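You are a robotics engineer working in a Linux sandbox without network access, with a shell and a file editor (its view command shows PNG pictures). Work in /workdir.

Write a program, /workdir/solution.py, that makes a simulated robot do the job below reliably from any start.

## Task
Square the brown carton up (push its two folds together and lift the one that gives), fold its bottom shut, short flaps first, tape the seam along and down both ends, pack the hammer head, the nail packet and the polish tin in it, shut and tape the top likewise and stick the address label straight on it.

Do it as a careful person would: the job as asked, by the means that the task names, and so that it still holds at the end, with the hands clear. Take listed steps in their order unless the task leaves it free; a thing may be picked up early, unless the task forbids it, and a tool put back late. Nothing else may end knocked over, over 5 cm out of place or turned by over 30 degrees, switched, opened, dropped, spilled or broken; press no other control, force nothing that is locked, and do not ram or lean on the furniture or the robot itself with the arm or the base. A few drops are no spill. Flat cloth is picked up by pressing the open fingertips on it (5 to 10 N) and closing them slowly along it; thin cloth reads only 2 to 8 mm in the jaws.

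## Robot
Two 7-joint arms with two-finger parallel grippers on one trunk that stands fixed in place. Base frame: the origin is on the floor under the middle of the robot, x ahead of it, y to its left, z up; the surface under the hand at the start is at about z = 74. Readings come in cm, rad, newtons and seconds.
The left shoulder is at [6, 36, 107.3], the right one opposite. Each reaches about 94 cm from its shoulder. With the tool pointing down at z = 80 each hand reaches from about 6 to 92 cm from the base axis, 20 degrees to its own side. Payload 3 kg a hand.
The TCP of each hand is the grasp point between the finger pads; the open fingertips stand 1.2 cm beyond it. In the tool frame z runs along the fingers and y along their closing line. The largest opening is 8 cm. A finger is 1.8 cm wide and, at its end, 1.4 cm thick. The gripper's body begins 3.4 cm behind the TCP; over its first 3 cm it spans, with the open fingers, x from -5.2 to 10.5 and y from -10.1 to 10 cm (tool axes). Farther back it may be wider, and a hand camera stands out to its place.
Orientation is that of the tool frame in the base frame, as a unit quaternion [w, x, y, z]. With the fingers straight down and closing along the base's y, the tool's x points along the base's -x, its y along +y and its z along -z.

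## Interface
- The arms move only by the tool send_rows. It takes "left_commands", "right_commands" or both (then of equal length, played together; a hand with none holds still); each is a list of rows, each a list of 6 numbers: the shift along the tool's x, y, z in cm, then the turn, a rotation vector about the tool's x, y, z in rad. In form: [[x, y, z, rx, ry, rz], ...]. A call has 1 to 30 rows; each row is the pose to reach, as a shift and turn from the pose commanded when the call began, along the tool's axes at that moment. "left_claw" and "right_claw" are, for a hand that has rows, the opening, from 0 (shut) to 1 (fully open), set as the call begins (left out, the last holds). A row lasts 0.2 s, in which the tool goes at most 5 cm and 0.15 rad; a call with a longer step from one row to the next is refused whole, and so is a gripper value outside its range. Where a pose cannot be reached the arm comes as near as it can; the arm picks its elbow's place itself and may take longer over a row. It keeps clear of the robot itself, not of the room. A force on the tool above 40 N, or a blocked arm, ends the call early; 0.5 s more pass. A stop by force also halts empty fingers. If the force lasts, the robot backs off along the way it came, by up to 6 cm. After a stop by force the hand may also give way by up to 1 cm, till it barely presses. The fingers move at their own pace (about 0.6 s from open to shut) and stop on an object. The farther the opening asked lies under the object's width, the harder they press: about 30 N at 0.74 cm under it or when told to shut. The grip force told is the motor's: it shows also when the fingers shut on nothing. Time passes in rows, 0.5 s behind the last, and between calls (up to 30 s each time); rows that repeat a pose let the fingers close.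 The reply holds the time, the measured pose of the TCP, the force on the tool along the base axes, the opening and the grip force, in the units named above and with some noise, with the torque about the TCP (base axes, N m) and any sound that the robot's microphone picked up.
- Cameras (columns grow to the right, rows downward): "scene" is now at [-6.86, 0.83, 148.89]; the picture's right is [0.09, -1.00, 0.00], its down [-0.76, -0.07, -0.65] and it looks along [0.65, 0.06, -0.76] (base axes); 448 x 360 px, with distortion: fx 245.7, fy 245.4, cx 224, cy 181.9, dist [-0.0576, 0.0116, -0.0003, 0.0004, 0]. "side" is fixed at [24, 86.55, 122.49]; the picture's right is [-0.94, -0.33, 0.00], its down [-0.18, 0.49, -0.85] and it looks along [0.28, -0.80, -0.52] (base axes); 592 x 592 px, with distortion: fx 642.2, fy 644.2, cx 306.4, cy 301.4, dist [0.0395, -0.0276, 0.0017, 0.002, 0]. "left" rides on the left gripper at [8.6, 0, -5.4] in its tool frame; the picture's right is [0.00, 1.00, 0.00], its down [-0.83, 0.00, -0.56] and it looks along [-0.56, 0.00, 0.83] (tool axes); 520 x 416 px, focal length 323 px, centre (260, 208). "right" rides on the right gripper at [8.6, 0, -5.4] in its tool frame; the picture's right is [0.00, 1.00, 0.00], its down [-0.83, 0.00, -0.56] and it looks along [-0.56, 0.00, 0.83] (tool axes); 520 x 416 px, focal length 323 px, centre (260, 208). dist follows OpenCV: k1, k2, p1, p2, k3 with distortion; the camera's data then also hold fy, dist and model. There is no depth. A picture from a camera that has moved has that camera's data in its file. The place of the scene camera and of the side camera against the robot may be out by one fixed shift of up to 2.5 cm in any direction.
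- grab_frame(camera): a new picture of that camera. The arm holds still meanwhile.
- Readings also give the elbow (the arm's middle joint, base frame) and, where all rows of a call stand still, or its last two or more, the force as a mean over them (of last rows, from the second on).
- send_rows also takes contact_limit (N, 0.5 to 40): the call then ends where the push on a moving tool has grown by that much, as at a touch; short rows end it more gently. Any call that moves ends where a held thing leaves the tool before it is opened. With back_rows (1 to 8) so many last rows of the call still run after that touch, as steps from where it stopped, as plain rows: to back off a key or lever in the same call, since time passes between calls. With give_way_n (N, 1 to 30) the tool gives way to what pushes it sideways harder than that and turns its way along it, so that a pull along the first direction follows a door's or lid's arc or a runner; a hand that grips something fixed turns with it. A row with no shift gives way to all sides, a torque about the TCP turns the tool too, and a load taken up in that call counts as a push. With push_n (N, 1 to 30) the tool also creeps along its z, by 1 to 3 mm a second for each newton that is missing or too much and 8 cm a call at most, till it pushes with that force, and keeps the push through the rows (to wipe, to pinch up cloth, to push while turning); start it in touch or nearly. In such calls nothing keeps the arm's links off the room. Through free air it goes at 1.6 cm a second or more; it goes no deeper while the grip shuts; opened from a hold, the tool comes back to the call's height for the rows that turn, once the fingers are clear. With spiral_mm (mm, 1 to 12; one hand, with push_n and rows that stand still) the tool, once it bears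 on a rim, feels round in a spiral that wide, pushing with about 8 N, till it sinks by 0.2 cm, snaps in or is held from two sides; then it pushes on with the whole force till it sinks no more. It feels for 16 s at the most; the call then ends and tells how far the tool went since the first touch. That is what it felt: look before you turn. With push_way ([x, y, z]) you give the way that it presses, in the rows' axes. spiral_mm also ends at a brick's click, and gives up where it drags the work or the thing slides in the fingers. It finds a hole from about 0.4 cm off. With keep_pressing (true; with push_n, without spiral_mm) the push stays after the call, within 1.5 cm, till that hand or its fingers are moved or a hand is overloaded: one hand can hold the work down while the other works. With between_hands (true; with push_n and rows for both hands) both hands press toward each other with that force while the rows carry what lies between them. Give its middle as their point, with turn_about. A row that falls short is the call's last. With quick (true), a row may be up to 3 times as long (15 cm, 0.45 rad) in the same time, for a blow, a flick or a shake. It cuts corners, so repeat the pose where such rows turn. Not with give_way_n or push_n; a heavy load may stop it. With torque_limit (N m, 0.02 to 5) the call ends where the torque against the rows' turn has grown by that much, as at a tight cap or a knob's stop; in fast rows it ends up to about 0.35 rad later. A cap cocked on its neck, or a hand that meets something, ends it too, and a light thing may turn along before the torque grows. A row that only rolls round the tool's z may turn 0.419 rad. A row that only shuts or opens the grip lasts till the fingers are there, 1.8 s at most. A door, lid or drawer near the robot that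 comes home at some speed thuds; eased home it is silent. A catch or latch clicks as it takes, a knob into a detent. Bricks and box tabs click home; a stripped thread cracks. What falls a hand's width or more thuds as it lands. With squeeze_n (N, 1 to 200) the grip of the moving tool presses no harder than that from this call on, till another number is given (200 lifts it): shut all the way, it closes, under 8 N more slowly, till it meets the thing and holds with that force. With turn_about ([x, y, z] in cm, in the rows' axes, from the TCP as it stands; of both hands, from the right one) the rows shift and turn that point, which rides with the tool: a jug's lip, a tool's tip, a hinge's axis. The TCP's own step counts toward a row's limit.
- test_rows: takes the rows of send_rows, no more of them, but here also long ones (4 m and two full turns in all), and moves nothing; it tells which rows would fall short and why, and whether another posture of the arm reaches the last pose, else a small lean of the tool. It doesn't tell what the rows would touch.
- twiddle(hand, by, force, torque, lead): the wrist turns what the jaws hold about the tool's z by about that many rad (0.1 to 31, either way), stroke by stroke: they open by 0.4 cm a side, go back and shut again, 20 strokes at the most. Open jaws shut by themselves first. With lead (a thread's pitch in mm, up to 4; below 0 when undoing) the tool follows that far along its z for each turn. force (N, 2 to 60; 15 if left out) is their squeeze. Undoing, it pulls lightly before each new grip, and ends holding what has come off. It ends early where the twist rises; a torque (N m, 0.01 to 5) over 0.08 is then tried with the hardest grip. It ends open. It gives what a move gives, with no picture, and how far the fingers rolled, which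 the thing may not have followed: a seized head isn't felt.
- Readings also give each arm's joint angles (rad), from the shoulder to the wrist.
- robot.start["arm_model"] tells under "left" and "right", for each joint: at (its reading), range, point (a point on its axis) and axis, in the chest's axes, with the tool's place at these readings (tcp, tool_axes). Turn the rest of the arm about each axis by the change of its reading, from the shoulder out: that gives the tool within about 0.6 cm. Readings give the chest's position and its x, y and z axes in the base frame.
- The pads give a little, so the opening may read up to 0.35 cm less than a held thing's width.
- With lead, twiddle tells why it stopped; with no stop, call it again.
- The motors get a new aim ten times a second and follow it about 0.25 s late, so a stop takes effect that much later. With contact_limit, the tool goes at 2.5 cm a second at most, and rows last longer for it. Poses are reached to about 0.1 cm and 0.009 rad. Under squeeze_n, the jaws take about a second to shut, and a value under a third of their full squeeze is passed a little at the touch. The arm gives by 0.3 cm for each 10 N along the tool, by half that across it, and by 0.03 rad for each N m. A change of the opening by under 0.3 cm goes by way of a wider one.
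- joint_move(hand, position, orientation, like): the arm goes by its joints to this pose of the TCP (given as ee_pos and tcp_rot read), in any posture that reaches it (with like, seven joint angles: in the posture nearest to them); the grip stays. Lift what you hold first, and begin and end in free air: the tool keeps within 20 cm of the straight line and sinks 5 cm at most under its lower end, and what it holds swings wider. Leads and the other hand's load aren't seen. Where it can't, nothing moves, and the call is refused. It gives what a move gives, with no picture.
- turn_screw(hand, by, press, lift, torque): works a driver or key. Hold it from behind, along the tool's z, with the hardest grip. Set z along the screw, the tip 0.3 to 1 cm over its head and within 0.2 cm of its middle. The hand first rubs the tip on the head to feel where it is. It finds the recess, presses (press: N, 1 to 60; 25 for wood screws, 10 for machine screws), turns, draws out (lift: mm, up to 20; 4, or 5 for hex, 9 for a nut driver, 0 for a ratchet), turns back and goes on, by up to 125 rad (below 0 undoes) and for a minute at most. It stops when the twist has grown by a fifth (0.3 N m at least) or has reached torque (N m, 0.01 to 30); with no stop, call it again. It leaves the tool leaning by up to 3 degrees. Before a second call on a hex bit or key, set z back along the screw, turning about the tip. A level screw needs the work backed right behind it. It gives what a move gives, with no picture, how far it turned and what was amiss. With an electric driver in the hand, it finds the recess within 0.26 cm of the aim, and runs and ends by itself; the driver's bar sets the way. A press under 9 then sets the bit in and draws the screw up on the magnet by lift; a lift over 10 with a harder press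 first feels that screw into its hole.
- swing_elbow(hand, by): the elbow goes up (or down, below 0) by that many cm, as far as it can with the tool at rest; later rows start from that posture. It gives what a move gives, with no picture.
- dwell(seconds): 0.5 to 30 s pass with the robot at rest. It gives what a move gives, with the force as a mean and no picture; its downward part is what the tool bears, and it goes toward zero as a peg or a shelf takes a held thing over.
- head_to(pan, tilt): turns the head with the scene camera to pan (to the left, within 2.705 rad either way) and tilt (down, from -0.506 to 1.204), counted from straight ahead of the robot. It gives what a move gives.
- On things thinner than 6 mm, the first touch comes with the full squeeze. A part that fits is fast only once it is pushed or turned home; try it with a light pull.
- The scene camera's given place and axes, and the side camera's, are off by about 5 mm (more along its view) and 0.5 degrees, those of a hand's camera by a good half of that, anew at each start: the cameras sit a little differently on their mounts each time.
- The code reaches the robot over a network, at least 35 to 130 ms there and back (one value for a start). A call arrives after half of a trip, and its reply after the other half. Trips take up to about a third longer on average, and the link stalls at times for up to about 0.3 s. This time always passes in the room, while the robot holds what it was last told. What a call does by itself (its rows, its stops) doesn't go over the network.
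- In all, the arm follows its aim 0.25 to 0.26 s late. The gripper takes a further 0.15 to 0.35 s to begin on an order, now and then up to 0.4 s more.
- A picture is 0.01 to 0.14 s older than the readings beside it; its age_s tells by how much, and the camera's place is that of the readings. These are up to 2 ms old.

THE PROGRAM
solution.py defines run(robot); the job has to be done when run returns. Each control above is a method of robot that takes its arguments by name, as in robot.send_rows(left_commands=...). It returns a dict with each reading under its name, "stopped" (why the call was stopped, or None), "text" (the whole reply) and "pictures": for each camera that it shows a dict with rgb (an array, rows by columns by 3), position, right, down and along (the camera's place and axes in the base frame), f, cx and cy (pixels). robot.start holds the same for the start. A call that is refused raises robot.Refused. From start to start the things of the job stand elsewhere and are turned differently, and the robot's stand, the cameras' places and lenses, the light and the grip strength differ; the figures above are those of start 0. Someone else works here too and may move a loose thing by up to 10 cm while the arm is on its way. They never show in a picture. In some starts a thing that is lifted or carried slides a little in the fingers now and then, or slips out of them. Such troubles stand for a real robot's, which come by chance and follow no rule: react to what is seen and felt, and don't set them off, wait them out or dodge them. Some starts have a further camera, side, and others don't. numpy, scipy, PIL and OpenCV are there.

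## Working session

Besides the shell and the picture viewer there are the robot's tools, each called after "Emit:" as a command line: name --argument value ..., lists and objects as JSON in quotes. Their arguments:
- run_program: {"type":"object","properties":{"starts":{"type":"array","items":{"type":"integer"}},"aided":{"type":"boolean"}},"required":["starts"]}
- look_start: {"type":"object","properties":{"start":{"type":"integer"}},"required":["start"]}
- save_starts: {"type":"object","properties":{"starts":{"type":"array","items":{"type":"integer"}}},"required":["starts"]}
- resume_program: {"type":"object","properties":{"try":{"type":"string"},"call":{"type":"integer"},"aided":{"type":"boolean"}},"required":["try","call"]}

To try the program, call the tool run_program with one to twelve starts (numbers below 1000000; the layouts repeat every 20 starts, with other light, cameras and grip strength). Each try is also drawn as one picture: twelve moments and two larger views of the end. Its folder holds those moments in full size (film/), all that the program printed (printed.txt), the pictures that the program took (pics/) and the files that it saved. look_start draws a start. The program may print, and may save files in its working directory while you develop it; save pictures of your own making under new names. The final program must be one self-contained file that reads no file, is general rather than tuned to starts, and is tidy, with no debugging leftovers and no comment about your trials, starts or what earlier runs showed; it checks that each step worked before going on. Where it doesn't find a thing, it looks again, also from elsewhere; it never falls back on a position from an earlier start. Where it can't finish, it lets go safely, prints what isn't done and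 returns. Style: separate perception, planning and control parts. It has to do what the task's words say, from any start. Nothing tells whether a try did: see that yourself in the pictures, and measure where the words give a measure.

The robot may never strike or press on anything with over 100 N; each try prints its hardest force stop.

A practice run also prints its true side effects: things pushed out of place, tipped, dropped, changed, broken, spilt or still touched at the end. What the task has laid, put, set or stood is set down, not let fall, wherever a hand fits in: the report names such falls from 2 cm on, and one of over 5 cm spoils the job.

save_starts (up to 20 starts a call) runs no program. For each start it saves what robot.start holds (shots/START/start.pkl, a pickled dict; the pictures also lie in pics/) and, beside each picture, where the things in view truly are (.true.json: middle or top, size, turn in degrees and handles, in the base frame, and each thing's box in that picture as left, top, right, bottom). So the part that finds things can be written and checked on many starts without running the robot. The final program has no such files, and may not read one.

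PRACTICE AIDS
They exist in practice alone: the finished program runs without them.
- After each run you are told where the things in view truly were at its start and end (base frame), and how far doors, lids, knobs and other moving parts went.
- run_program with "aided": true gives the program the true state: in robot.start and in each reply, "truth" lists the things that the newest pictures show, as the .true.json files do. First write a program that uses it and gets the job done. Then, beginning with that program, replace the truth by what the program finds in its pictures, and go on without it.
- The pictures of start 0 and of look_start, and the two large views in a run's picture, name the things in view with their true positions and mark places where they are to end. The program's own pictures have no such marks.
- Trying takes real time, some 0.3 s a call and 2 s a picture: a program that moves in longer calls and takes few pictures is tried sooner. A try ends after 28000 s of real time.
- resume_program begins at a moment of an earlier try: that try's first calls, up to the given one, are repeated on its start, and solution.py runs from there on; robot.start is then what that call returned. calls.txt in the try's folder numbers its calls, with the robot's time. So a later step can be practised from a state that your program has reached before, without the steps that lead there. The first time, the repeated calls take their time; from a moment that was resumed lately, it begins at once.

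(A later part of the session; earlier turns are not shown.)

Emit:
run_program --starts '[312,313,315,333,353,332]' --aided true

```text
start 312: the program ran to its end; ended at 1084 s after 390 calls; force stops 0; side effects: none; picture: runs/098_start312/film.png
truly, at the start (base frame, cm): hammer head middle [29.8, 37.6, 75.5], turned -22.0 degrees; brown carton inside top [34.5, 9.4, 81.3], turned -68.0 degrees; nail packet middle [40.5, 38.9, 75.4], turned -82.0 degrees; polish tin middle [42.2, -39.0, 75.6], turned -160.0 degrees; address label middle [47.5, 32.0, 81.5], turned -87.0 degrees; leaflet middle [75.1, -0.9, 87.3], turned -90.0 degrees; label feeder middle [51.3, 32.2, 77.7], turned -87.0 degrees; brown carton back top flap middle [50.9, 1.0, 75.1], turned to 0.0 degrees (shut 90.0, open 0.0); brown carton back wall middle [43.4, -2.1, 75.1], turned to 178.0 degrees (shut 90.0, open 0.0); brown carton right wall middle [44.5, -4.9, 74.4], turned to 2.0 degrees (shut 90.0, open 0.0); red tape gun middle [47.4, -21.6, 76.9], turned 10.0 degrees; brown carton front top flap middle [45.7, 13.9, 74.2], turned to 0.0 degrees (shut 90.0, open 0.0); brown carton left top flap middle [44.2, 16.6, 74.8], turned to 0.0 degrees (shut 90.0, open 0.0); brown carton right bottom flap middle [37.3, -7.8, 74.4], turned to -0.0 degrees (shut 90.0, open 0.0); brown carton back bottom flap middle [35.8, -5.1, 75.1], turned to 0.0 degrees (shut 90.0, open 0.0); brown carton left wall middle [37.0, 13.7, 74.8], turned to 2.0 degrees (shut 90.0, open 0.0)
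truly, at the end (base frame, cm): brown carton middle [46.3, 2.4, 78.7], turned -167.0 degrees; hammer head middle [47.0, 12.4, 76.2], turned -168.0 degrees; brown carton inside top [44.7, 9.4, 74.8], turned -167.0 degrees; nail packet middle [48.0, 8.3, 76.1], turned 13.0 degrees; polish tin middle [40.5, 8.1, 76.3], turned 56.0 degrees; address label middle [43.3, 13.0, 83.5], turned -76.0 degrees; brown carton back top flap middle [43.2, 12.8, 83.3], turned to 90.3 degrees (shut 90.0, open 0.0); brown carton front top flap middle [45.5, 5.9, 83.3], turned to 90.2 degrees (shut 90.0, open 0.0); brown carton right top flap middle [37.9, 8.0, 82.9], turned to 90.0 degrees (shut 90.0, open 0.0); brown carton left top flap middle [50.9, 10.6, 82.9], turned to 90.0 degrees (shut 90.0, open 0.0); brown carton back wall middle [42.5, 16.2, 78.7], turned to 92.7 degrees (shut 90.0, open 0.0); leaflet middle [75.1, -0.9, 87.3], turned -90.0 degrees; label feeder middle [51.3, 32.2, 77.7], turned -87.0 degrees; brown carton left wall middle [54.3, 11.6, 78.7], turned to 87.3 degrees (shut 90.0, open 0.0); red tape gun middle [47.4, -21.6, 76.9], turned 10.0 degrees; brown carton right wall middle [34.4, 7.1, 78.7], turned to 87.3 degrees (shut 90.0, open 0.0)
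truly, parts that move: brown carton back top flap turns from 90 (shut) to 0 (open) degrees: 0 at the start, -157.8 to 90.3 on the way, 90.3 at the end; brown carton back wall turns from 90 (shut) to 0 (open) degrees: 178 at the start, 45 to 178 on the way, 92.7 at the end; brown carton right wall turns from 90 (shut) to 0 (open) degrees: 2 at the start, 2 to 135 on the way, 87.3 at the end; brown carton front top flap turns from 90 (shut) to 0 (open) degrees: 0 at the start, -157.7 to 90.6 on the way, 90.2 at the end; brown carton left top flap turns from 90 (shut) to 0 (open) degrees: 0 at the start, 0 to 136.1 on the way, 90 at the end; brown carton right bottom flap turns from 90 (shut) to 0 (open) degrees: -0 at the start, -0 to 156.8 on the way, 89.7 at the end; brown carton back bottom flap turns from 90 (shut) to 0 (open) degrees: 0 at the start, -0.2 to 90.5 on the way, 90 at the end; brown carton left wall turns from 90 (shut) to 0 (open) degrees: 2 at the start, 2 to 135 on the way, 87.3 at the end
1.00 1.00 1.00 call 235 Trying to pack the polish tin: a move was stopped (stopped in row 7 (right hand): the held thing left the tool; the commanded pose is now the measured one).
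1.00 1.00 1.00 done 390

start 313: the program ran to its end; ended at 1109 s after 403 calls; force stops 0; side effects: none; picture: runs/098_start313/film.png
truly, at the start (base frame, cm): brown carton middle [43.8, 7.4, 74.2], turned -115.0 degrees; hammer head middle [30.0, 27.4, 75.5], turned 92.0 degrees; brown carton inside top [40.2, 9.0, 81.3], turned -115.0 degrees; nail packet middle [33.5, 43.0, 75.4], turned -155.0 degrees; polish tin middle [26.4, -21.0, 75.6], turned -164.0 degrees; address label middle [46.4, 30.7, 81.5], turned -84.0 degrees; label feeder middle [50.2, 31.2, 77.7], turned -84.0 degrees; brown carton back wall middle [37.9, -5.3, 75.1], turned to 178.0 degrees (shut 90.0, open 0.0); brown carton back top flap middle [45.3, -8.7, 75.1], turned to 0.0 degrees (shut 90.0, open 0.0); brown carton back bottom flap middle [30.5, -1.9, 75.1], turned to 0.0 degrees (shut 90.0, open 0.0); brown carton right bottom flap middle [29.6, -4.8, 74.4], turned to -0.0 degrees (shut 90.0, open 0.0); brown carton front top flap middle [51.1, 3.9, 74.2], turned to 0.0 degrees (shut 90.0, open 0.0); brown carton left wall middle [45.0, 10.1, 74.8], turned to 2.0 degrees (shut 90.0, open 0.0); brown carton left top flap middle [52.0, 6.8, 74.8], turned to 0.0 degrees (shut 90.0, open 0.0); brown carton front bottom flap middle [36.4, 10.8, 74.2], turned to 0.0 degrees (shut 90.0, open 0.0); brown carton left bottom flap middle [38.0, 13.4, 74.8], turned to 0.0 degrees (shut 90.0, open 0.0)
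truly, at the end (base frame, cm): brown carton middle [46.5, 2.2, 78.7], turned -166.0 degrees; hammer head middle [46.6, 12.3, 76.2], turned -166.0 degrees; brown carton inside top [44.8, 9.2, 74.8], turned -166.0 degrees; nail packet middle [47.5, 8.2, 76.1], turned 14.0 degrees; polish tin middle [40.7, 7.6, 76.3], turned -92.0 degrees; address label middle [43.5, 12.9, 83.5], turned -75.0 degrees; brown carton back top flap middle [43.3, 12.5, 83.3], turned to 90.3 degrees (shut 90.0, open 0.0); brown carton front top flap middle [45.6, 5.7, 83.3], turned to 90.2 degrees (shut 90.0, open 0.0); brown carton left top flap middle [50.9, 10.5, 82.9], turned to 90.0 degrees (shut 90.0, open 0.0); brown carton right top flap middle [38.0, 7.7, 82.9], turned to 90.0 degrees (shut 90.0, open 0.0); brown carton back wall middle [42.4, 16.0, 78.7], turned to 92.7 degrees (shut 90.0, open 0.0); label feeder middle [50.2, 31.2, 77.7], turned -84.0 degrees; leaflet middle [77.1, -5.7, 87.3], turned -93.0 degrees; brown carton left wall middle [54.3, 11.6, 78.7], turned to 87.3 degrees (shut 90.0, open 0.0); brown carton right wall middle [34.6, 6.7, 78.7], turned to 87.3 degrees (shut 90.0, open 0.0); brown carton back bottom flap middle [43.3, 12.5, 74.2], turned to 90.0 degrees (shut 90.0, open 0.0)
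truly, parts that move: brown carton back wall turns from 90 (shut) to 0 (open) degrees: 178 at the start, 45 to 178 on the way, 92.7 at the end; brown carton back top flap turns from 90 (shut) to 0 (open) degrees: 0 at the start, -156.1 to 90.3 on the way, 90.3 at the end; brown carton back bottom flap turns from 90 (shut) to 0 (open) degrees: 0 at the start, -0.2 to 90.5 on the way, 90 at the end; brown carton right bottom flap turns from 90 (shut) to 0 (open) degrees: -0 at the start, -0 to 156.9 on the way, 89.7 at the end; brown carton front top flap turns from 90 (shut) to 0 (open) degrees: 0 at the start, -157.4 to 90.6 on the way, 90.2 at the end; brown carton left wall turns from 90 (shut) to 0 (open) degrees: 2 at the start, 2 to 135 on the way, 87.3 at the end; brown carton left top flap turns from 90 (shut) to 0 (open) degrees: 0 at the start, 0 to 136 on the way, 90 at the end; brown carton front bottom flap turns from 90 (shut) to 0 (open) degrees: 0 at the start, 0 to 90.5 on the way, 90 at the end
1.00 1.00 1.00 call 254 Trying to pack the polish tin: the polish tin is not in the fingers.
1.00 1.00 1.00 done 403

start 315: the program ran to its end; ended at 1034 s after 378 calls; force stops 0; side effects: none; picture: runs/098_start315/film.png
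truly, at the start (base frame, cm): brown carton middle [52.2, 3.4, 74.2], turned -144.0 degrees; hammer head middle [34.8, 25.1, 75.5], turned -94.0 degrees; brown carton inside top [49.9, 6.6, 81.3], turned -144.0 degrees; nail packet middle [37.5, 38.0, 75.4], turned -172.0 degrees; polish tin middle [49.3, -43.0, 75.6], turned -146.0 degrees; address label middle [47.7, 37.0, 81.5], turned -107.0 degrees; red tape gun middle [47.4, -26.6, 76.9], turned 10.0 degrees; brown carton back top flap middle [45.6, -11.4, 75.1], turned to 0.0 degrees (shut 90.0, open 0.0); brown carton right top flap middle [42.9, -12.8, 74.4], turned to -0.0 degrees (shut 90.0, open 0.0); label feeder middle [51.3, 35.9, 77.7], turned -107.0 degrees; brown carton front top flap middle [56.9, -3.2, 74.2], turned to 0.0 degrees (shut 90.0, open 0.0); brown carton left top flap middle [59.2, -1.1, 74.8], turned to 0.0 degrees (shut 90.0, open 0.0); brown carton back wall middle [40.8, -4.8, 75.1], turned to 178.0 degrees (shut 90.0, open 0.0); brown carton right wall middle [38.4, -6.6, 74.4], turned to 2.0 degrees (shut 90.0, open 0.0); brown carton left wall middle [54.6, 5.2, 74.8], turned to 2.0 degrees (shut 90.0, open 0.0); leaflet middle [77.4, 2.4, 87.3], turned -91.0 degrees
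truly, at the end (base frame, cm): brown carton middle [49.9, 0.7, 78.7], turned -170.0 degrees; hammer head middle [49.9, 10.4, 76.1], turned 12.0 degrees; brown carton inside top [48.6, 7.8, 74.8], turned -170.0 degrees; nail packet middle [51.8, 6.7, 76.1], turned -169.0 degrees; polish tin middle [44.0, 5.9, 76.3], turned 42.0 degrees; address label middle [47.3, 11.3, 83.5], turned -78.0 degrees; brown carton back top flap middle [47.3, 11.2, 83.3], turned to 90.3 degrees (shut 90.0, open 0.0); brown carton front top flap middle [49.3, 4.2, 83.3], turned to 90.2 degrees (shut 90.0, open 0.0); brown carton left top flap middle [54.8, 8.8, 82.9], turned to 90.0 degrees (shut 90.0, open 0.0); brown carton right top flap middle [41.8, 6.7, 82.9], turned to 90.0 degrees (shut 90.0, open 0.0); brown carton back wall middle [46.7, 14.7, 78.7], turned to 92.7 degrees (shut 90.0, open 0.0); brown carton left wall middle [58.3, 9.6, 78.7], turned to 87.3 degrees (shut 90.0, open 0.0); label feeder middle [51.3, 35.9, 77.7], turned -107.0 degrees; leaflet middle [77.4, 2.4, 87.3], turned -91.0 degrees; brown carton right wall middle [38.3, 5.9, 78.7], turned to 87.3 degrees (shut 90.0, open 0.0); brown carton back bottom flap middle [47.3, 11.2, 74.2], turned to 90.0 degrees (shut 90.0, open 0.0)
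truly, parts that move: brown carton back top flap turns from 90 (shut) to 0 (open) degrees: 0 at the start, -157.4 to 90.3 on the way, 90.3 at the end; brown carton right top flap turns from 90 (shut) to 0 (open) degrees: -0 at the start, -0 to 133.7 on the way, 90 at the end; brown carton front top flap turns from 90 (shut) to 0 (open) degrees: 0 at the start, -157.4 to 90.6 on the way, 90.2 at the end; brown carton left top flap turns from 90 (shut) to 0 (open) degrees: 0 at the start, 0 to 136.5 on the way, 90 at the end; brown carton back wall turns from 90 (shut) to 0 (open) degrees: 178 at the start, 45 to 178 on the way, 92.7 at the end; brown carton right wall turns from 90 (shut) to 0 (open) degrees: 2 at the start, 2 to 135 on the way, 87.3 at the end; brown carton left wall turns from 90 (shut) to 0 (open) degrees: 2 at the start, 2 to 135 on the way, 87.3 at the end; brown carton left bottom flap turns from 90 (shut) to 0 (open) degrees: 0 at the start, 0 to 156.9 on the way, 89.7 at the end
1.00 1.00 1.00 1.00 1.00 1.00 done 378

start 333: the program ran to its end; ended at 1074 s after 397 calls; force stops 0; side effects: none; picture: runs/098_start333/film.png
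truly, at the start (base frame, cm): brown carton middle [43.8, 7.4, 74.2], turned -115.0 degrees; hammer head middle [30.0, 27.4, 75.5], turned 92.0 degrees; brown carton inside top [40.2, 9.0, 81.3], turned -115.0 degrees; nail packet middle [33.5, 43.0, 75.4], turned -155.0 degrees; polish tin middle [26.4, -21.0, 75.6], turned -164.0 degrees; address label middle [46.4, 30.7, 81.5], turned -84.0 degrees; leaflet middle [77.1, -5.7, 87.3], turned -93.0 degrees; label feeder middle [50.2, 31.2, 77.7], turned -84.0 degrees; brown carton left top flap middle [52.0, 6.8, 74.8], turned to 0.0 degrees (shut 90.0, open 0.0); brown carton front top flap middle [51.1, 3.9, 74.2], turned to 0.0 degrees (shut 90.0, open 0.0); brown carton left bottom flap middle [38.0, 13.4, 74.8], turned to 0.0 degrees (shut 90.0, open 0.0); brown carton back top flap middle [45.3, -8.7, 75.1], turned to 0.0 degrees (shut 90.0, open 0.0); brown carton left wall middle [45.0, 10.1, 74.8], turned to 2.0 degrees (shut 90.0, open 0.0); brown carton front bottom flap middle [36.4, 10.8, 74.2], turned to 0.0 degrees (shut 90.0, open 0.0); brown carton back wall middle [37.9, -5.3, 75.1], turned to 178.0 degrees (shut 90.0, open 0.0); red tape gun middle [47.4, -26.6, 76.9], turned 10.0 degrees
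truly, at the end (base frame, cm): brown carton middle [46.5, 2.4, 78.7], turned -165.0 degrees; hammer head middle [45.4, 12.0, 76.1], turned -166.0 degrees; brown carton inside top [44.7, 9.4, 74.8], turned -165.0 degrees; nail packet middle [47.4, 8.5, 76.1], turned 16.0 degrees; polish tin middle [40.6, 7.8, 76.3], turned -152.0 degrees; address label middle [43.5, 13.3, 83.5], turned -75.0 degrees; brown carton back top flap middle [43.2, 12.7, 83.3], turned to 90.3 degrees (shut 90.0, open 0.0); brown carton front top flap middle [45.6, 5.9, 83.3], turned to 90.2 degrees (shut 90.0, open 0.0); brown carton left top flap middle [50.9, 10.8, 82.9], turned to 90.0 degrees (shut 90.0, open 0.0); brown carton back wall middle [42.3, 16.2, 78.7], turned to 92.7 degrees (shut 90.0, open 0.0); brown carton right top flap middle [38.0, 7.8, 82.9], turned to 90.0 degrees (shut 90.0, open 0.0); label feeder middle [50.2, 31.2, 77.7], turned -84.0 degrees; leaflet middle [77.1, -5.7, 87.3], turned -93.0 degrees; brown carton left wall middle [54.3, 11.9, 78.7], turned to 87.3 degrees (shut 90.0, open 0.0); brown carton right wall middle [34.6, 6.8, 78.7], turned to 87.3 degrees (shut 90.0, open 0.0); brown carton back bottom flap middle [43.2, 12.7, 74.2], turned to 90.0 degrees (shut 90.0, open 0.0)
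truly, parts that move: brown carton left top flap turns from 90 (shut) to 0 (open) degrees: 0 at the start, 0 to 136.1 on the way, 90 at the end; brown carton front top flap turns from 90 (shut) to 0 (open) degrees: 0 at the start, -156.7 to 90.6 on the way, 90.2 at the end; brown carton left bottom flap turns from 90 (shut) to 0 (open) degrees: 0 at the start, 0 to 161.6 on the way, 89.7 at the end; brown carton back top flap turns from 90 (shut) to 0 (open) degrees: 0 at the start, -158.4 to 90.3 on the way, 90.3 at the end; brown carton left wall turns from 90 (shut) to 0 (open) degrees: 2 at the start, 2 to 135 on the way, 87.3 at the end; brown carton front bottom flap turns from 90 (shut) to 0 (open) degrees: 0 at the start, 0 to 90.6 on the way, 90 at the end; brown carton back wall turns from 90 (shut) to 0 (open) degrees: 178 at the start, 45 to 178 on the way, 92.7 at the end; brown carton right bottom flap turns from 90 (shut) to 0 (open) degrees: -0 at the start, -0 to 157.8 on the way, 89.7 at the end
1.00 1.00 1.00 1.00 1.00 1.00 done 397

start 353: the program ran to its end; ended at 1120 s after 426 calls; force stops 0; side effects: none; picture: runs/098_start353/film.png
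truly, at the start (base frame, cm): brown carton middle [43.8, 7.4, 74.2], turned -115.0 degrees; hammer head middle [30.0, 27.4, 75.5], turned 92.0 degrees; brown carton inside top [40.2, 9.0, 81.3], turned -115.0 degrees; nail packet middle [33.5, 43.0, 75.4], turned -155.0 degrees; polish tin middle [26.4, -21.0, 75.6], turned -164.0 degrees; address label middle [46.4, 30.7, 81.5], turned -84.0 degrees; leaflet middle [77.1, -5.7, 87.3], turned -93.0 degrees; brown carton front top flap middle [51.1, 3.9, 74.2], turned to 0.0 degrees (shut 90.0, open 0.0); brown carton left top flap middle [52.0, 6.8, 74.8], turned to 0.0 degrees (shut 90.0, open 0.0); brown carton back top flap middle [45.3, -8.7, 75.1], turned to 0.0 degrees (shut 90.0, open 0.0); brown carton left wall middle [45.0, 10.1, 74.8], turned to 2.0 degrees (shut 90.0, open 0.0); brown carton back wall middle [37.9, -5.3, 75.1], turned to 178.0 degrees (shut 90.0, open 0.0); red tape gun middle [47.4, -26.6, 76.9], turned 10.0 degrees; label feeder middle [50.2, 31.2, 77.7], turned -84.0 degrees; brown carton left bottom flap middle [38.0, 13.4, 74.8], turned to 0.0 degrees (shut 90.0, open 0.0); brown carton front bottom flap middle [36.4, 10.8, 74.2], turned to 0.0 degrees (shut 90.0, open 0.0)
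truly, at the end (base frame, cm): brown carton middle [46.2, 2.2, 78.7], turned -165.0 degrees; hammer head middle [44.8, 11.9, 76.1], turned -164.0 degrees; brown carton inside top [44.3, 9.2, 74.8], turned -165.0 degrees; nail packet middle [47.1, 8.1, 76.1], turned 15.0 degrees; polish tin middle [40.3, 7.6, 76.3], turned -151.0 degrees; address label middle [43.2, 12.6, 83.5], turned -75.0 degrees; brown carton back top flap middle [42.8, 12.5, 83.3], turned to 90.3 degrees (shut 90.0, open 0.0); brown carton front top flap middle [45.3, 5.7, 83.3], turned to 90.2 degrees (shut 90.0, open 0.0); brown carton left top flap middle [50.4, 10.7, 82.9], turned to 90.0 degrees (shut 90.0, open 0.0); brown carton back wall middle [41.8, 15.9, 78.7], turned to 92.7 degrees (shut 90.0, open 0.0); brown carton right top flap middle [37.6, 7.4, 82.9], turned to 90.0 degrees (shut 90.0, open 0.0); label feeder middle [50.2, 31.2, 77.7], turned -84.0 degrees; leaflet middle [77.1, -5.7, 87.3], turned -93.0 degrees; brown carton left wall middle [53.8, 11.8, 78.7], turned to 87.3 degrees (shut 90.0, open 0.0); brown carton right wall middle [34.2, 6.4, 78.7], turned to 87.3 degrees (shut 90.0, open 0.0); brown carton back bottom flap middle [42.8, 12.5, 74.2], turned to 90.0 degrees (shut 90.0, open 0.0)
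truly, parts that move: brown carton front top flap turns from 90 (shut) to 0 (open) degrees: 0 at the start, -156.9 to 90.6 on the way, 90.2 at the end; brown carton left top flap turns from 90 (shut) to 0 (open) degrees: 0 at the start, 0 to 135.9 on the way, 90 at the end; brown carton back top flap turns from 90 (shut) to 0 (open) degrees: 0 at the start, -158.2 to 90.3 on the way, 90.3 at the end; brown carton left wall turns from 90 (shut) to 0 (open) degrees: 2 at the start, 2 to 135 on the way, 87.3 at the end; brown carton back wall turns from 90 (shut) to 0 (open) degrees: 178 at the start, 45 to 178 on the way, 92.7 at the end; brown carton left bottom flap turns from 90 (shut) to 0 (open) degrees: 0 at the start, 0 to 160.6 on the way, 89.7 at the end; brown carton front bottom flap turns from 90 (shut) to 0 (open) degrees: 0 at the start, 0 to 90.5 on the way, 90 at the end; brown carton right bottom flap turns from 90 (shut) to 0 (open) degrees: -0 at the start, -0 to 156.7 on the way, 89.7 at the end
1.00 1.00 1.00 call 346 Trying to shut and tape the top: a move was stopped (stopped in row 17 (right hand): the held thing left the tool; the commanded pose is now the measured one).
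1.00 1.00 1.00 done 426

start 332: the program ran to its end; ended at 1075 s after 400 calls; force stops 0; side effects: none; picture: runs/098_start332/film.png
truly, at the start (base frame, cm): brown carton middle [38.1, 10.9, 74.2], turned -68.0 degrees; hammer head middle [29.8, 37.6, 75.5], turned -22.0 degrees; brown carton inside top [34.5, 9.4, 81.3], turned -68.0 degrees; nail packet middle [40.5, 38.9, 75.4], turned -82.0 degrees; polish tin middle [42.2, -39.0, 75.6], turned -160.0 degrees; address label middle [47.5, 32.0, 81.5], turned -87.0 degrees; leaflet middle [75.1, -0.9, 87.3], turned -90.0 degrees; label feeder middle [51.3, 32.2, 77.7], turned -87.0 degrees; brown carton back top flap middle [50.9, 1.0, 75.1], turned to 0.0 degrees (shut 90.0, open 0.0); brown carton left top flap middle [44.2, 16.6, 74.8], turned to 0.0 degrees (shut 90.0, open 0.0); brown carton left wall middle [37.0, 13.7, 74.8], turned to 2.0 degrees (shut 90.0, open 0.0); brown carton front top flap middle [45.7, 13.9, 74.2], turned to 0.0 degrees (shut 90.0, open 0.0); red tape gun middle [47.4, -21.6, 76.9], turned 10.0 degrees; brown carton back wall middle [43.4, -2.1, 75.1], turned to 178.0 degrees (shut 90.0, open 0.0); brown carton left bottom flap middle [29.8, 10.8, 74.8], turned to 0.0 degrees (shut 90.0, open 0.0); brown carton front bottom flap middle [30.6, 7.9, 74.2], turned to 0.0 degrees (shut 90.0, open 0.0)
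truly, at the end (base frame, cm): brown carton middle [46.5, 2.0, 78.7], turned -167.0 degrees; hammer head middle [46.8, 12.2, 76.2], turned -167.0 degrees; brown carton inside top [44.9, 9.0, 74.8], turned -167.0 degrees; nail packet middle [47.6, 8.0, 76.1], turned 13.0 degrees; polish tin middle [40.8, 7.4, 76.3], turned -143.0 degrees; address label middle [43.3, 12.6, 83.5], turned -75.0 degrees; brown carton back top flap middle [43.4, 12.4, 83.3], turned to 90.3 degrees (shut 90.0, open 0.0); brown carton front top flap middle [45.7, 5.5, 83.3], turned to 90.2 degrees (shut 90.0, open 0.0); brown carton back wall middle [42.6, 15.8, 78.7], turned to 92.8 degrees (shut 90.0, open 0.0); brown carton left top flap middle [51.1, 10.3, 82.9], turned to 90.0 degrees (shut 90.0, open 0.0); brown carton right top flap middle [38.1, 7.6, 82.9], turned to 90.0 degrees (shut 90.0, open 0.0); leaflet middle [75.1, -0.9, 87.3], turned -90.0 degrees; label feeder middle [51.3, 32.2, 77.7], turned -87.0 degrees; brown carton left wall middle [54.5, 11.3, 78.7], turned to 87.2 degrees (shut 90.0, open 0.0); red tape gun middle [47.5, -21.5, 76.9], turned 10.0 degrees; brown carton right wall middle [34.7, 6.6, 78.7], turned to 87.2 degrees (shut 90.0, open 0.0)
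truly, parts that move: brown carton back top flap turns from 90 (shut) to 0 (open) degrees: 0 at the start, -155.9 to 90.3 on the way, 90.3 at the end; brown carton left top flap turns from 90 (shut) to 0 (open) degrees: 0 at the start, 0 to 136 on the way, 90 at the end; brown carton left wall turns from 90 (shut) to 0 (open) degrees: 2 at the start, 2 to 135 on the way, 87.2 at the end; brown carton front top flap turns from 90 (shut) to 0 (open) degrees: 0 at the start, -157.2 to 90.6 on the way, 90.2 at the end; brown carton back wall turns from 90 (shut) to 0 (open) degrees: 178 at the start, 45 to 178 on the way, 92.8 at the end; brown carton left bottom flap turns from 90 (shut) to 0 (open) degrees: 0 at the start, 0 to 159.7 on the way, 89.6 at the end; brown carton front bottom flap turns from 90 (shut) to 0 (open) degrees: 0 at the start, 0 to 90.5 on the way, 90 at the end; brown carton back bottom flap turns from 90 (shut) to 0 (open) degrees: 0 at the start, -0.1 to 90.5 on the way, 90 at the end
1.00 1.00 1.00 call 326 Trying to shut and tape the top: a move was stopped (stopped in row 18 (right hand): the held thing left the tool; the commanded pose is now the measured one).
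1.00 1.00 1.00 done 400
```

```bash
cd /workdir; grep -c LIM runs/098*/log.txt; grep LIM runs/098_start313/log.txt | cut -c1-220 | head; n=$(grep -n snap runs/098_start313/log.txt | tail -1 | cut -d: -f1); sed -n "$((n-19)),$((n+3))p" runs/098_start313/log.txt | cut -c1-230
```

```text
runs/098_start312/log.txt:21
runs/098_start313/log.txt:26
runs/098_start315/log.txt:11
runs/098_start332/log.txt:21
runs/098_start333/log.txt:27
runs/098_start353/log.txt:26
159 s6 send   L[-0.1 6.1 17.7] F[-1.9 -0.9 17.4] T0.19 w6.46 R[-27.8  0.7 24.9] F[-0.  0.3 -4.2] T0.26 w2.18 LIM[1.2 -0.4 -0.1 3.  2.6 1.1 -1. ]  
160 s6 send   L[-0.1 6.1 17.7] F[-3.6 0.1 17.4] T0.16 w6.46 R[-27.9  0.7 24.8] F[0.4 -0.1 -4.1] T0.28 w2.18 LIM[1.2 -0.4 -0.1 3.  2.6 1.1 -1. ]  
161 s6 send c  L[-0.1 6.1 17.7] F[-3.5 0.4 17.9] T0.19 w6.46 R[-26.9  0.8 24.9] F[-0.3 -0.1 -4.2] T0.26 w2.18 LIM[1.2 -0.3 -0.1 3.  2.6 1.1 -1. ] stopped in row 6 (right hand): the force on the tool changed by as much as
162 s6 send   L[-0.1 6.1 17.7] F[-2.2 0. 17.4] T0.17 w6.46 R[-26.8  0.7 24.7] F[-5.5 0.6 -4. ] T0.71 w2.18 LIM[1.2 -0.3 -0.1 3.  2.5 1.1 -1. ]  
163 s6 send   L[-0.1 6.1 17.7] F[-1. -0.8 17.5] T0.11 w6.46 R[-26.8  0.7 25.4] F[-4.4 -0.2 -5.2] T0.65 w2.18 LIM[1.2 -0.4 -0.1 3.  2.5 1. -1. ]  
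164 s6 send   L[-0.1 6.1 17.7] F[-1.1 -0. 17. ] T0.14 w6.46 R[-26.7  0.7 25.4] F[-5.4 0.4 -3.6] T0.76 w2.18 LIM[1.2 -0.4 -0.1 3.  2.5 1. -1. ]  
165 s6 send   L[-0.  6.1 17.7] F[-1.4 -0.6 17.1] T0.16 w6.46 R[-26.7  0.8 23.6] F[-4.5 -0.3 -3.5] T0.67 w2.18 LIM[1.2 -0.3 -0.1 3.  2.6 1.1 -1. ]  ['heard: rip']
166 s6 send   L[-0.  6.1 17.7] F[-0.8 -0.2 17.3] T0.19 w6.46 R[-26.7  0.7 23.6] F[-5.4 1.1 -3.7] T0.69 w2.18 LIM[1.2 -0.3 -0.1 3.  2.5 1.1 -1. ]  
167 s6 send   L[-0.  6.1 17.7] F[-0.9 -0.2 17.5] T0.18 w6.46 R[-26.7  0.7 21.9] F[-3.9 0.1 -3.2] T0.70 w2.18 LIM[1.2 -0.2 -0.2 3.  2.6 1.2 -1. ]  ['heard: rip']
168 s6 send   L[-0.  6.1 17.7] F[-0.7 0.1 16.9] T0.20 w6.46 R[-26.7  0.7 21.9] F[-4.8 0.3 -3.9] T0.68 w2.18 LIM[1.2 -0.2 -0.2 3.  2.6 1.2 -1. ]  
340 s13 send p  L[-7.1 -0.1 10.7] F[1.2 1.6 16.4] T0.18 w6.39 R[11.3 0.8 28.8] F[0.7 0.8 4.1] T0.22 w2.16 q[-2. -0.6 2.4 1.9 1.9 1.5 0.8] e[19.8 -18. 130.6]  
341 s13 send p  L[-7.1 -0.1 10.7] F[0.3 1.7 16.4] T0.21 w6.39 R[9.3 0.8 28.8] F[0.4 1.1 4.1] T0.19 w2.16 q[-1.9 -0.5 2.4 1.9 1.8 1.4 0.8] e[18.2 -18.6 132. ]  ['heard: rip']
      near: hands 1.3 fixed 16.7
342 s13 send p  L[-7.1 -0.1 10.7] F[0.4 0.6 15.3] T0.25 w6.39 R[6.8 0.8 28.8] F[1.4 0.7 2.6] T0.12 w2.16 q[-1.9 -0.4 2.3 2.  1.8 1.4 0.8] e[17.2 -19.4 133.2]  ['heard: rip']
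      near: hands 1.1 fixed 2.7
343 s13 send   L[0.  6.3 11.3] F[-0.2 -0.1 0.8] T0.08 w6.41 R[6.8 0.7 28.8] F[0.6 0. 3.7] T0.19 w2.16 q[-1.9 -0.4 2.3 2.  1.8 1.4 0.8] e[17.2 -19.4 133.2]  
344 s13 send p  L[0.  6.2 10.8] F[-2.7 1.5 15.8] T0.10 w6.41 R[6.8 0.7 28.8] F[0.7 0.4 2.7] T0.17 w2.16 q[-1.9 -0.4 2.3 2.  1.8 1.4 0.8] e[17.2 -19.4 133.2]  
345 s13 send p  L[0.  6.2 10.8] F[-3.2 1. 16.9] T0.10 w6.41 R[-6.  0.8 28.6] F[1. -0.6 4.3] T0.30 w2.16 q[-1.6 -0.  2.3 2.4 1.9 1.1 0.3] e[12.3 -29.5 138.9]  ['heard: rip, rip, rip, rip']
346 s13 send p  L[0.  6.2 10.8] F[-3.2 1. 16.1] T0.15 w6.41 R[-20.4  0.7 25. ] F[-0.4 -0.  3.1] T0.48 w2.16 q[-1.5 0.3 2.4 2.8 2.3 0.9 -0.6] e[11.9 -38.2 139.4]  ['heard: rip, rip, rip, rip']
347 s13 send p  L[0.  6.2 10.8] F[-3.  1.5 16.7] T0.09 w6.41 R[-20.3  0.7 25. ] F[-1.1 0.3 3.1] T0.47 w2.16 q[-1.5 0.3 2.4 2.8 2.3 0.9 -0.6] e[11.9 -38.2 139.4]  
348 s13 send   L[0.1 6.2 10.8] F[-3.5 0.9 16.6] T0.15 w6.44 R[-27.9  0.7 18.1] F[-0.2 0.5 -3.5] T0.25 w2.16 LIM[-1.3 0.  2.3 3.  2.6 1.3 -1.1]  
349 s13 send   L[0.1 6.2 10.8] F[-3.1 2.5 16.8] T0.10 w6.44 R[-27.9  0.7 18.1] F[-0.5 -0.2 -4.1] T0.25 w2.16 LIM[-1.3 0.  2.3 3.  2.6 1.3 -1.1]  
350 s13 send c  L[0.1 6.2 10.8] F[-2.5 0.8 15.5] T0.15 w6.44 R[-27.  0.7 18.1] F[-0.3 0.1 -3.8] T0.35 w2.16 LIM[-1.3 0.  2.3 3.  2.6 1.3 -1.1] stopped in row 6 (right hand): the force on the tool changed by as much as was asked; t
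351 s13 send   L[0.1 6.2 10.8] F[-0.3 2. 15.6] T0.10 w6.44 R[-26.9  0.8 17.8] F[-5.4 -0. -5. ] T0.79 w2.16 LIM[-1.3 -0.  2.3 3.  2.6 1.3 -1.1]  
352 s13 send   L[0.1 6.2 10.8] F[-1.1 0.8 18.2] T0.14 w6.44 R[-26.9  0.8 18.5] F[-4.7 -0.9 -4.5] T0.82 w2.16 LIM[-1.3 0.  2.3 3.  2.5 1.3 -1.1]  
353 s13 send   L[0.1 6.2 10.8] F[-0.3 1.6 18.6] T0.16 w6.44 R[-26.9  0.7 16.9] F[-5.8 0.8 -4.4] T0.76 w2.16 LIM[-1.3 -0.1 2.3 3.  2.6 1.4 -1.1]  ['heard: rip']
354 s13 send   L[0.1 6.2 10.8] F[-1.6 1.7 18.6] T0.16 w6.44 R[-27.  0.8 15.3] F[-5. -0.4 -4.1] T0.74 w2.16 LIM[-1.3 -0.2 2.3 3.  2.6 1.5 -1. ]  ['heard: rip']
355 s13 send   L[0.1 6.2 10.8] F[-0.8 1.9 18.8] T0.16 w6.44 R[-24.2  0.8 19. ] F[-5. -2.3 -3.8] T0.85 w2.21 q[-1.3 0.1 2.2 2.9 2.4 1.2 -0.8] e[11.2 -30.9 139.1]  ['heard: rip']
356 s13 send   L[0.1 6.2 10.8] F[-0.5 0.8 15.4] T0.08 w6.44 R[-21.7  0.7 21. ] F[-3.6 0.1 -3.6] T0.84 w2.21 q[-1.4 0.1 2.3 2.8 2.3 1.1 -0.6] e[12.1 -33.6 139.2]  
357 s13 send   L[0.1 6.2 10.8] F[-1.  0.1 15.4] T0.07 w6.44 R[-20.8  0.7 21.7] F[-5.7 0.3 -3.5] T1.01 w2.21 q[-1.4 0.1 2.2 2.8 2.2 1. -0.5] e[12.1 -34.2 139.3]  ['heard: snap']
358 s13 send   L[0.1 6.2 10.8] F[-1.7 -0.2 14.7] T0.14 w6.44 R[1.2 -3.2 31.4] F[0.  0.1 -4.1] T0.15 w2.20 q[-1.5 -0.2 2.  2.3 1.8 1.3 0.4] e[12.4 -24.7 137.2]  
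359 s13 send   L[0.1 6.2 10.8] F[-1.1 -0.2 15.6] T0.11 w6.44 R[-10.2 -36.7  4.4] F[0.1 0.5 -4.3] T0.29 w2.20 LIM[-2.3 -0.4 2.8 2.6 1.9 0.1 -1.5]  
360 s13 send c  L[0.1 6.2 10.8] F[-1.4 1.4 18.3] T0.13 w6.44 R[-10.3 -36.7  2.2] F[0.1 0.9 -1.3] T0.38 w2.20 q[-2.1 -0.5 2.6 2.6 2.  0.2 -1.6] e[20.6 -20.1 131.8] stopped in row 7 (right hand): the force on the tool changed by as 
```

```bash
cd /workdir && grep -v "send_rows\|dwell" runs/097_start313/calls.txt | awk '{printf "%s%s ", $1, substr($4,1,1)}'; cat > solution.py <<'E'
def run(robot):
    for l in robot.start['text'].split('\n'):
        if not l.startswith(('chest', 'head', 'left_tcp', 'right_tcp', 'left_grasp', 'left_elbow', 'left_ft_t')): print(l[:200])
E
cp solution.py tmp/tell.py
```

```text
2g 3g 5g 6g 8g 9g 11g 12g 14g 22g 24g 32g 34g 35g 41g 42g 44g 45g 61j 62g 63g 73g 74g 86g 87g 89g 97g 99g 108g 110g 111g 119g 120g 133g 135g 140s 177g 180g 181g 183g 184g 186g 187g 197j 198j 200j 201g 202g 208j 209g 210g 212g 223g 225j 226g 227g 229g 240g 242j 243g 244g 247g 257g 259j 260j 261g 262g 273j 274g 275g 305j 306g 308g 313s 339j 340g 341g 343g 344g 346g 347g 349g 350g 352g 353g 355g 356g 358g 359g 361g 362g 375g 377g 382s 417g 420j 421g 422g 424g 425g 427g 437g 455g 456g 
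```

Emit:
resume_program --try "097_start313" --call 130

```text
start 313: the program ran to its end; ended at 395 s after 0 calls; force stops 0; side effects: order gun was pushed out of place; order carton back bottom is still touched; order carton front bottom is still touched; picture: runs/099_start313/film.png
truly, at the start (base frame, cm): brown carton middle [43.8, 7.4, 74.2], turned -115.0 degrees; hammer head middle [30.0, 27.4, 75.5], turned 92.0 degrees; brown carton inside top [40.2, 9.0, 81.3], turned -115.0 degrees; nail packet middle [33.5, 43.0, 75.4], turned -155.0 degrees; polish tin middle [26.4, -21.0, 75.6], turned -164.0 degrees; address label middle [46.4, 30.7, 81.5], turned -84.0 degrees; label feeder middle [50.2, 31.2, 77.7], turned -84.0 degrees; brown carton back wall middle [37.9, -5.3, 75.1], turned to 178.0 degrees (shut 90.0, open 0.0); brown carton back top flap middle [45.3, -8.7, 75.1], turned to 0.0 degrees (shut 90.0, open 0.0); brown carton back bottom flap middle [30.5, -1.9, 75.1], turned to 0.0 degrees (shut 90.0, open 0.0); brown carton right bottom flap middle [29.6, -4.8, 74.4], turned to -0.0 degrees (shut 90.0, open 0.0); brown carton front top flap middle [51.1, 3.9, 74.2], turned to 0.0 degrees (shut 90.0, open 0.0); brown carton left wall middle [45.0, 10.1, 74.8], turned to 2.0 degrees (shut 90.0, open 0.0); brown carton left top flap middle [52.0, 6.8, 74.8], turned to 0.0 degrees (shut 90.0, open 0.0); brown carton front bottom flap middle [36.4, 10.8, 74.2], turned to 0.0 degrees (shut 90.0, open 0.0); brown carton left bottom flap middle [38.0, 13.4, 74.8], turned to 0.0 degrees (shut 90.0, open 0.0)
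truly, at the end (base frame, cm): brown carton middle [45.2, 2.0, 85.6], turned 13.0 degrees; hammer head middle [37.6, 55.2, 75.5], turned 92.0 degrees; brown carton inside top [43.7, 9.0, 89.6], turned 13.0 degrees; nail packet middle [48.7, 49.3, 75.4], turned -155.0 degrees; polish tin middle [26.4, -21.0, 75.6], turned -164.0 degrees; address label middle [46.4, 30.7, 81.5], turned -84.0 degrees; brown carton left bottom flap middle [37.5, 7.5, 89.4], turned to 96.3 degrees (shut 90.0, open 0.0); brown carton right bottom flap middle [50.4, 10.6, 89.5], turned to 95.7 degrees (shut 90.0, open 0.0); brown carton left wall middle [34.0, 6.8, 85.6], turned to 87.5 degrees (shut 90.0, open 0.0); brown carton right wall middle [53.9, 11.2, 85.6], turned to 87.5 degrees (shut 90.0, open 0.0); brown carton back bottom flap middle [43.5, 12.6, 90.2], turned to 90.5 degrees (shut 90.0, open 0.0); brown carton front bottom flap middle [44.4, 5.4, 90.2], turned to 90.5 degrees (shut 90.0, open 0.0); brown carton back wall middle [42.7, 16.1, 85.6], turned to 92.5 degrees (shut 90.0, open 0.0); brown carton left top flap middle [34.0, 6.8, 77.9], turned to 0.0 degrees (shut 90.0, open 0.0); brown carton front top flap middle [45.2, 2.0, 77.5], turned to 0.3 degrees (shut 90.0, open 0.0); brown carton back top flap middle [42.7, 16.1, 77.5], turned to 0.7 degrees (shut 90.0, open 0.0)
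truly, parts that move: brown carton back wall turns from 90 (shut) to 0 (open) degrees: 178 at the start, 45 to 178 on the way, 92.5 at the end; brown carton back top flap turns from 90 (shut) to 0 (open) degrees: 0 at the start, -0.6 to 2.2 on the way, 0.7 at the end; brown carton back bottom flap turns from 90 (shut) to 0 (open) degrees: 0 at the start, -0.1 to 90.5 on the way, 90.5 at the end; brown carton right bottom flap turns from 90 (shut) to 0 (open) degrees: -0 at the start, -0 to 157.7 on the way, 95.7 at the end; brown carton front top flap turns from 90 (shut) to 0 (open) degrees: 0 at the start, -1.1 to 0.7 on the way, 0.3 at the end; brown carton left wall turns from 90 (shut) to 0 (open) degrees: 2 at the start, 2 to 135 on the way, 87.5 at the end; brown carton left top flap turns from 90 (shut) to 0 (open) degrees: 0 at the start, 0 to 0 on the way, 0 at the end; brown carton front bottom flap turns from 90 (shut) to 0 (open) degrees: 0 at the start, 0 to 90.5 on the way, 90.5 at the end
time_s: 395.3
left_ee_pos: [37.27, 8.12, 91.63]
left_ft_force: [-3.1, -0.7, 15.7]
left_mean force: [-1.31, -1.1, 11.91]
left_still pressing with: 17
left_grip_width: 6.42
left_joint angles: [0.567, -0.126, 0.176, 2.7, -0.127, 0.504, 1.016]
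right_ee_pos: [52.13, 6.96, 91.79]
right_ft_force: [-2.2, -2.8, 13.2]
right_mean force: [-1.34, 0.28, 11.8]
right_still pressing with: 12
right_ft_torque: [0.02, 0.06, 0.0]
right_grip_width: 1.01
right_grasp_force: 0.8
right_joint angles: [0.202, 0.424, 0.478, 2.072, 1.079, 0.583, -2.03]
right_elbow: [24.72, -27.96, 133.05]
left joints allow a turn about the tool's z of: [4.712, -1.047]
```

Emit:
resume_program --try "097_start313" --call 304

```text
start 313: the program ran to its end; ended at 864 s after 0 calls; force stops 0; side effects: order carton back top is still touched; order carton front top is still touched; picture: runs/100_start313/film.png
truly, at the start (base frame, cm): brown carton middle [43.8, 7.4, 74.2], turned -115.0 degrees; hammer head middle [30.0, 27.4, 75.5], turned 92.0 degrees; brown carton inside top [40.2, 9.0, 81.3], turned -115.0 degrees; nail packet middle [33.5, 43.0, 75.4], turned -155.0 degrees; polish tin middle [26.4, -21.0, 75.6], turned -164.0 degrees; address label middle [46.4, 30.7, 81.5], turned -84.0 degrees; label feeder middle [50.2, 31.2, 77.7], turned -84.0 degrees; brown carton back wall middle [37.9, -5.3, 75.1], turned to 178.0 degrees (shut 90.0, open 0.0); brown carton back top flap middle [45.3, -8.7, 75.1], turned to 0.0 degrees (shut 90.0, open 0.0); brown carton back bottom flap middle [30.5, -1.9, 75.1], turned to 0.0 degrees (shut 90.0, open 0.0); brown carton right bottom flap middle [29.6, -4.8, 74.4], turned to -0.0 degrees (shut 90.0, open 0.0); brown carton front top flap middle [51.1, 3.9, 74.2], turned to 0.0 degrees (shut 90.0, open 0.0); brown carton left wall middle [45.0, 10.1, 74.8], turned to 2.0 degrees (shut 90.0, open 0.0); brown carton left top flap middle [52.0, 6.8, 74.8], turned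 to 0.0 degrees (shut 90.0, open 0.0); brown carton front bottom flap middle [36.4, 10.8, 74.2], turned to 0.0 degrees (shut 90.0, open 0.0); brown carton left bottom flap middle [38.0, 13.4, 74.8], turned to 0.0 degrees (shut 90.0, open 0.0)
truly, at the end (base frame, cm): brown carton middle [46.4, 2.2, 78.7], turned -166.0 degrees; hammer head middle [46.2, 12.1, 76.2], turned 15.0 degrees; nail packet middle [47.3, 8.1, 76.1], turned -166.0 degrees; polish tin middle [40.3, 7.3, 76.3], turned -157.0 degrees; address label middle [46.4, 30.7, 81.5], turned -84.0 degrees; brown carton right top flap middle [37.9, 7.7, 82.9], turned to 90.0 degrees (shut 90.0, open 0.0); brown carton right wall middle [34.5, 6.7, 78.7], turned to 87.5 degrees (shut 90.0, open 0.0); brown carton back top flap middle [43.2, 12.5, 83.3], turned to 90.3 degrees (shut 90.0, open 0.0); brown carton front top flap middle [45.5, 5.6, 83.3], turned to 90.3 degrees (shut 90.0, open 0.0); brown carton back wall middle [42.4, 16.0, 78.7], turned to 92.5 degrees (shut 90.0, open 0.0); brown carton back bottom flap middle [43.2, 12.5, 74.2], turned to 90.0 degrees (shut 90.0, open 0.0); brown carton front bottom flap middle [45.5, 5.7, 74.2], turned to 90.0 degrees (shut 90.0, open 0.0); brown carton left top flap middle [50.8, 10.5, 82.9], turned to 90.0 degrees (shut 90.0, open 0.0); brown carton left bottom flap middle [50.8, 10.5, 74.5], turned to 89.7 degrees (shut 90.0, open 0.0); brown carton left wall middle [54.3, 11.5, 78.7], turned to 87.5 degrees (shut 90.0, open 0.0); label feeder middle [50.2, 31.2, 77.7], turned -84.0 degrees
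truly, parts that move: brown carton back wall turns from 90 (shut) to 0 (open) degrees: 178 at the start, 92.5 to 178 on the way, 92.5 at the end; brown carton back top flap turns from 90 (shut) to 0 (open) degrees: 0 at the start, -157.9 to 90.3 on the way, 90.3 at the end; brown carton back bottom flap turns from 90 (shut) to 0 (open) degrees: 0 at the start, 0 to 90.5 on the way, 90 at the end; brown carton right bottom flap turns from 90 (shut) to 0 (open) degrees: -0 at the start, -0 to -0 on the way, -0 at the end; brown carton front top flap turns from 90 (shut) to 0 (open) degrees: 0 at the start, 0 to 90.3 on the way, 90.3 at the end; brown carton left wall turns from 90 (shut) to 0 (open) degrees: 2 at the start, 2 to 87.5 on the way, 87.5 at the end; brown carton left top flap turns from 90 (shut) to 0 (open) degrees: 0 at the start, 0 to 136.5 on the way, 90 at the end; brown carton front bottom flap turns from 90 (shut) to 0 (open) degrees: 0 at the start, 0 to 90.5 on the way, 90 at the end
time_s: 863.7
left_ee_pos: [37.57, 7.27, 84.73]
left_ft_force: [-4.4, 0.8, 16.3]
left_mean force: [-3.06, 1.33, 17.09]
left_still pressing with: 17
left_grip_width: 6.4
left_joint angles: [-1.206, -0.255, 2.065, 2.662, 0.408, 0.34, 0.738]
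right_ee_pos: [55.66, -6.91, 106.78]
right_ft_force: [0.1, -1.0, -0.2]
right_mean force: [-0.28, -0.18, 0.66]
right_ft_torque: [0.02, 0.0, -0.03]
right_grip_width: 7.97
right_grasp_force: 0.2
right_joint angles: [-0.232, 0.117, 0.749, 1.972, 0.065, 1.08, -1.587]
right_elbow: [16.92, -32.46, 137.95]
right joints allow a turn about the tool's z of: [3.665, -2.094]
```

Emit:
resume_program --try "097_start313" --call 313

```text
start 313: the program ran to its end; ended at 882 s after 0 calls; force stops 1, the hardest at 40 N; side effects: order carton back top is still touched; order carton front top is still touched; order gun is still touched; picture: runs/101_start313/film.png
truly, at the start (base frame, cm): brown carton middle [43.8, 7.4, 74.2], turned -115.0 degrees; hammer head middle [30.0, 27.4, 75.5], turned 92.0 degrees; brown carton inside top [40.2, 9.0, 81.3], turned -115.0 degrees; nail packet middle [33.5, 43.0, 75.4], turned -155.0 degrees; polish tin middle [26.4, -21.0, 75.6], turned -164.0 degrees; address label middle [46.4, 30.7, 81.5], turned -84.0 degrees; label feeder middle [50.2, 31.2, 77.7], turned -84.0 degrees; brown carton back wall middle [37.9, -5.3, 75.1], turned to 178.0 degrees (shut 90.0, open 0.0); brown carton back top flap middle [45.3, -8.7, 75.1], turned to 0.0 degrees (shut 90.0, open 0.0); brown carton back bottom flap middle [30.5, -1.9, 75.1], turned to 0.0 degrees (shut 90.0, open 0.0); brown carton right bottom flap middle [29.6, -4.8, 74.4], turned to -0.0 degrees (shut 90.0, open 0.0); brown carton front top flap middle [51.1, 3.9, 74.2], turned to 0.0 degrees (shut 90.0, open 0.0); brown carton left wall middle [45.0, 10.1, 74.8], turned to 2.0 degrees (shut 90.0, open 0.0); brown carton left top flap middle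 [52.0, 6.8, 74.8], turned to 0.0 degrees (shut 90.0, open 0.0); brown carton front bottom flap middle [36.4, 10.8, 74.2], turned to 0.0 degrees (shut 90.0, open 0.0); brown carton left bottom flap middle [38.0, 13.4, 74.8], turned to 0.0 degrees (shut 90.0, open 0.0)
truly, at the end (base frame, cm): brown carton middle [46.3, 2.3, 78.7], turned -166.0 degrees; address label middle [46.4, 30.7, 81.5], turned -84.0 degrees; brown carton right top flap middle [37.8, 7.8, 82.9], turned to 89.6 degrees (shut 90.0, open 0.0); red tape gun middle [46.8, -25.9, 97.6], turned 10.0 degrees; brown carton right wall middle [34.4, 6.8, 78.7], turned to 87.5 degrees (shut 90.0, open 0.0); brown carton back top flap middle [43.2, 12.6, 83.4], turned to 88.4 degrees (shut 90.0, open 0.0); brown carton front top flap middle [45.4, 5.7, 83.4], turned to 87.7 degrees (shut 90.0, open 0.0); brown carton back wall middle [42.3, 16.1, 78.7], turned to 92.5 degrees (shut 90.0, open 0.0); brown carton left top flap middle [50.8, 10.6, 82.9], turned to 89.6 degrees (shut 90.0, open 0.0); brown carton left wall middle [54.2, 11.6, 78.7], turned to 87.5 degrees (shut 90.0, open 0.0); label feeder middle [50.2, 31.2, 77.7], turned -84.0 degrees; leaflet middle [77.1, -5.7, 87.3], turned -93.0 degrees
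truly, parts that move: brown carton back wall turns from 90 (shut) to 0 (open) degrees: 178 at the start, 92.5 to 178 on the way, 92.5 at the end; brown carton back top flap turns from 90 (shut) to 0 (open) degrees: 0 at the start, 0 to 90.3 on the way, 88.4 at the end; brown carton back bottom flap turns from 90 (shut) to 0 (open) degrees: 0 at the start, 0 to 0 on the way, 0 at the end; brown carton right bottom flap turns from 90 (shut) to 0 (open) degrees: -0 at the start, -0 to -0 on the way, -0 at the end; brown carton front top flap turns from 90 (shut) to 0 (open) degrees: 0 at the start, 0 to 90.3 on the way, 87.7 at the end; brown carton left wall turns from 90 (shut) to 0 (open) degrees: 2 at the start, 2 to 87.5 on the way, 87.5 at the end; brown carton left top flap turns from 90 (shut) to 0 (open) degrees: 0 at the start, 0 to 90 on the way, 89.6 at the end; brown carton front bottom flap turns from 90 (shut) to 0 (open) degrees: 0 at the start, 0 to 0 on the way, 0 at the end
time_s: 881.8
left_ee_pos: [37.63, 7.41, 84.94]
left_ft_force: [-3.6, 3.7, 9.2]
left_grip_width: 6.46
left_joint angles: [-1.199, -0.248, 2.054, 2.658, 0.405, 0.346, 0.74]
right_ee_pos: [43.25, -28.17, 96.81]
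right_ft_force: [-1.7, 4.2, -4.0]
right_ft_torque: [-0.48, 0.11, -0.07]
right_grip_width: 2.18
right_grasp_force: 39.2
right_joint angles: [-2.119, 0.663, 2.185, 2.834, -0.908, 0.672, 0.654]
right_elbow: [3.93, -52.78, 135.13]
right hand out of reach, approached as far as the arm can: row 1
stops so far: 1, the hardest at 40 N
stopped (left hand): the force on the tool passed its limit at 40 N (the readings are from after the stop); the commanded pose is now the measured one
```

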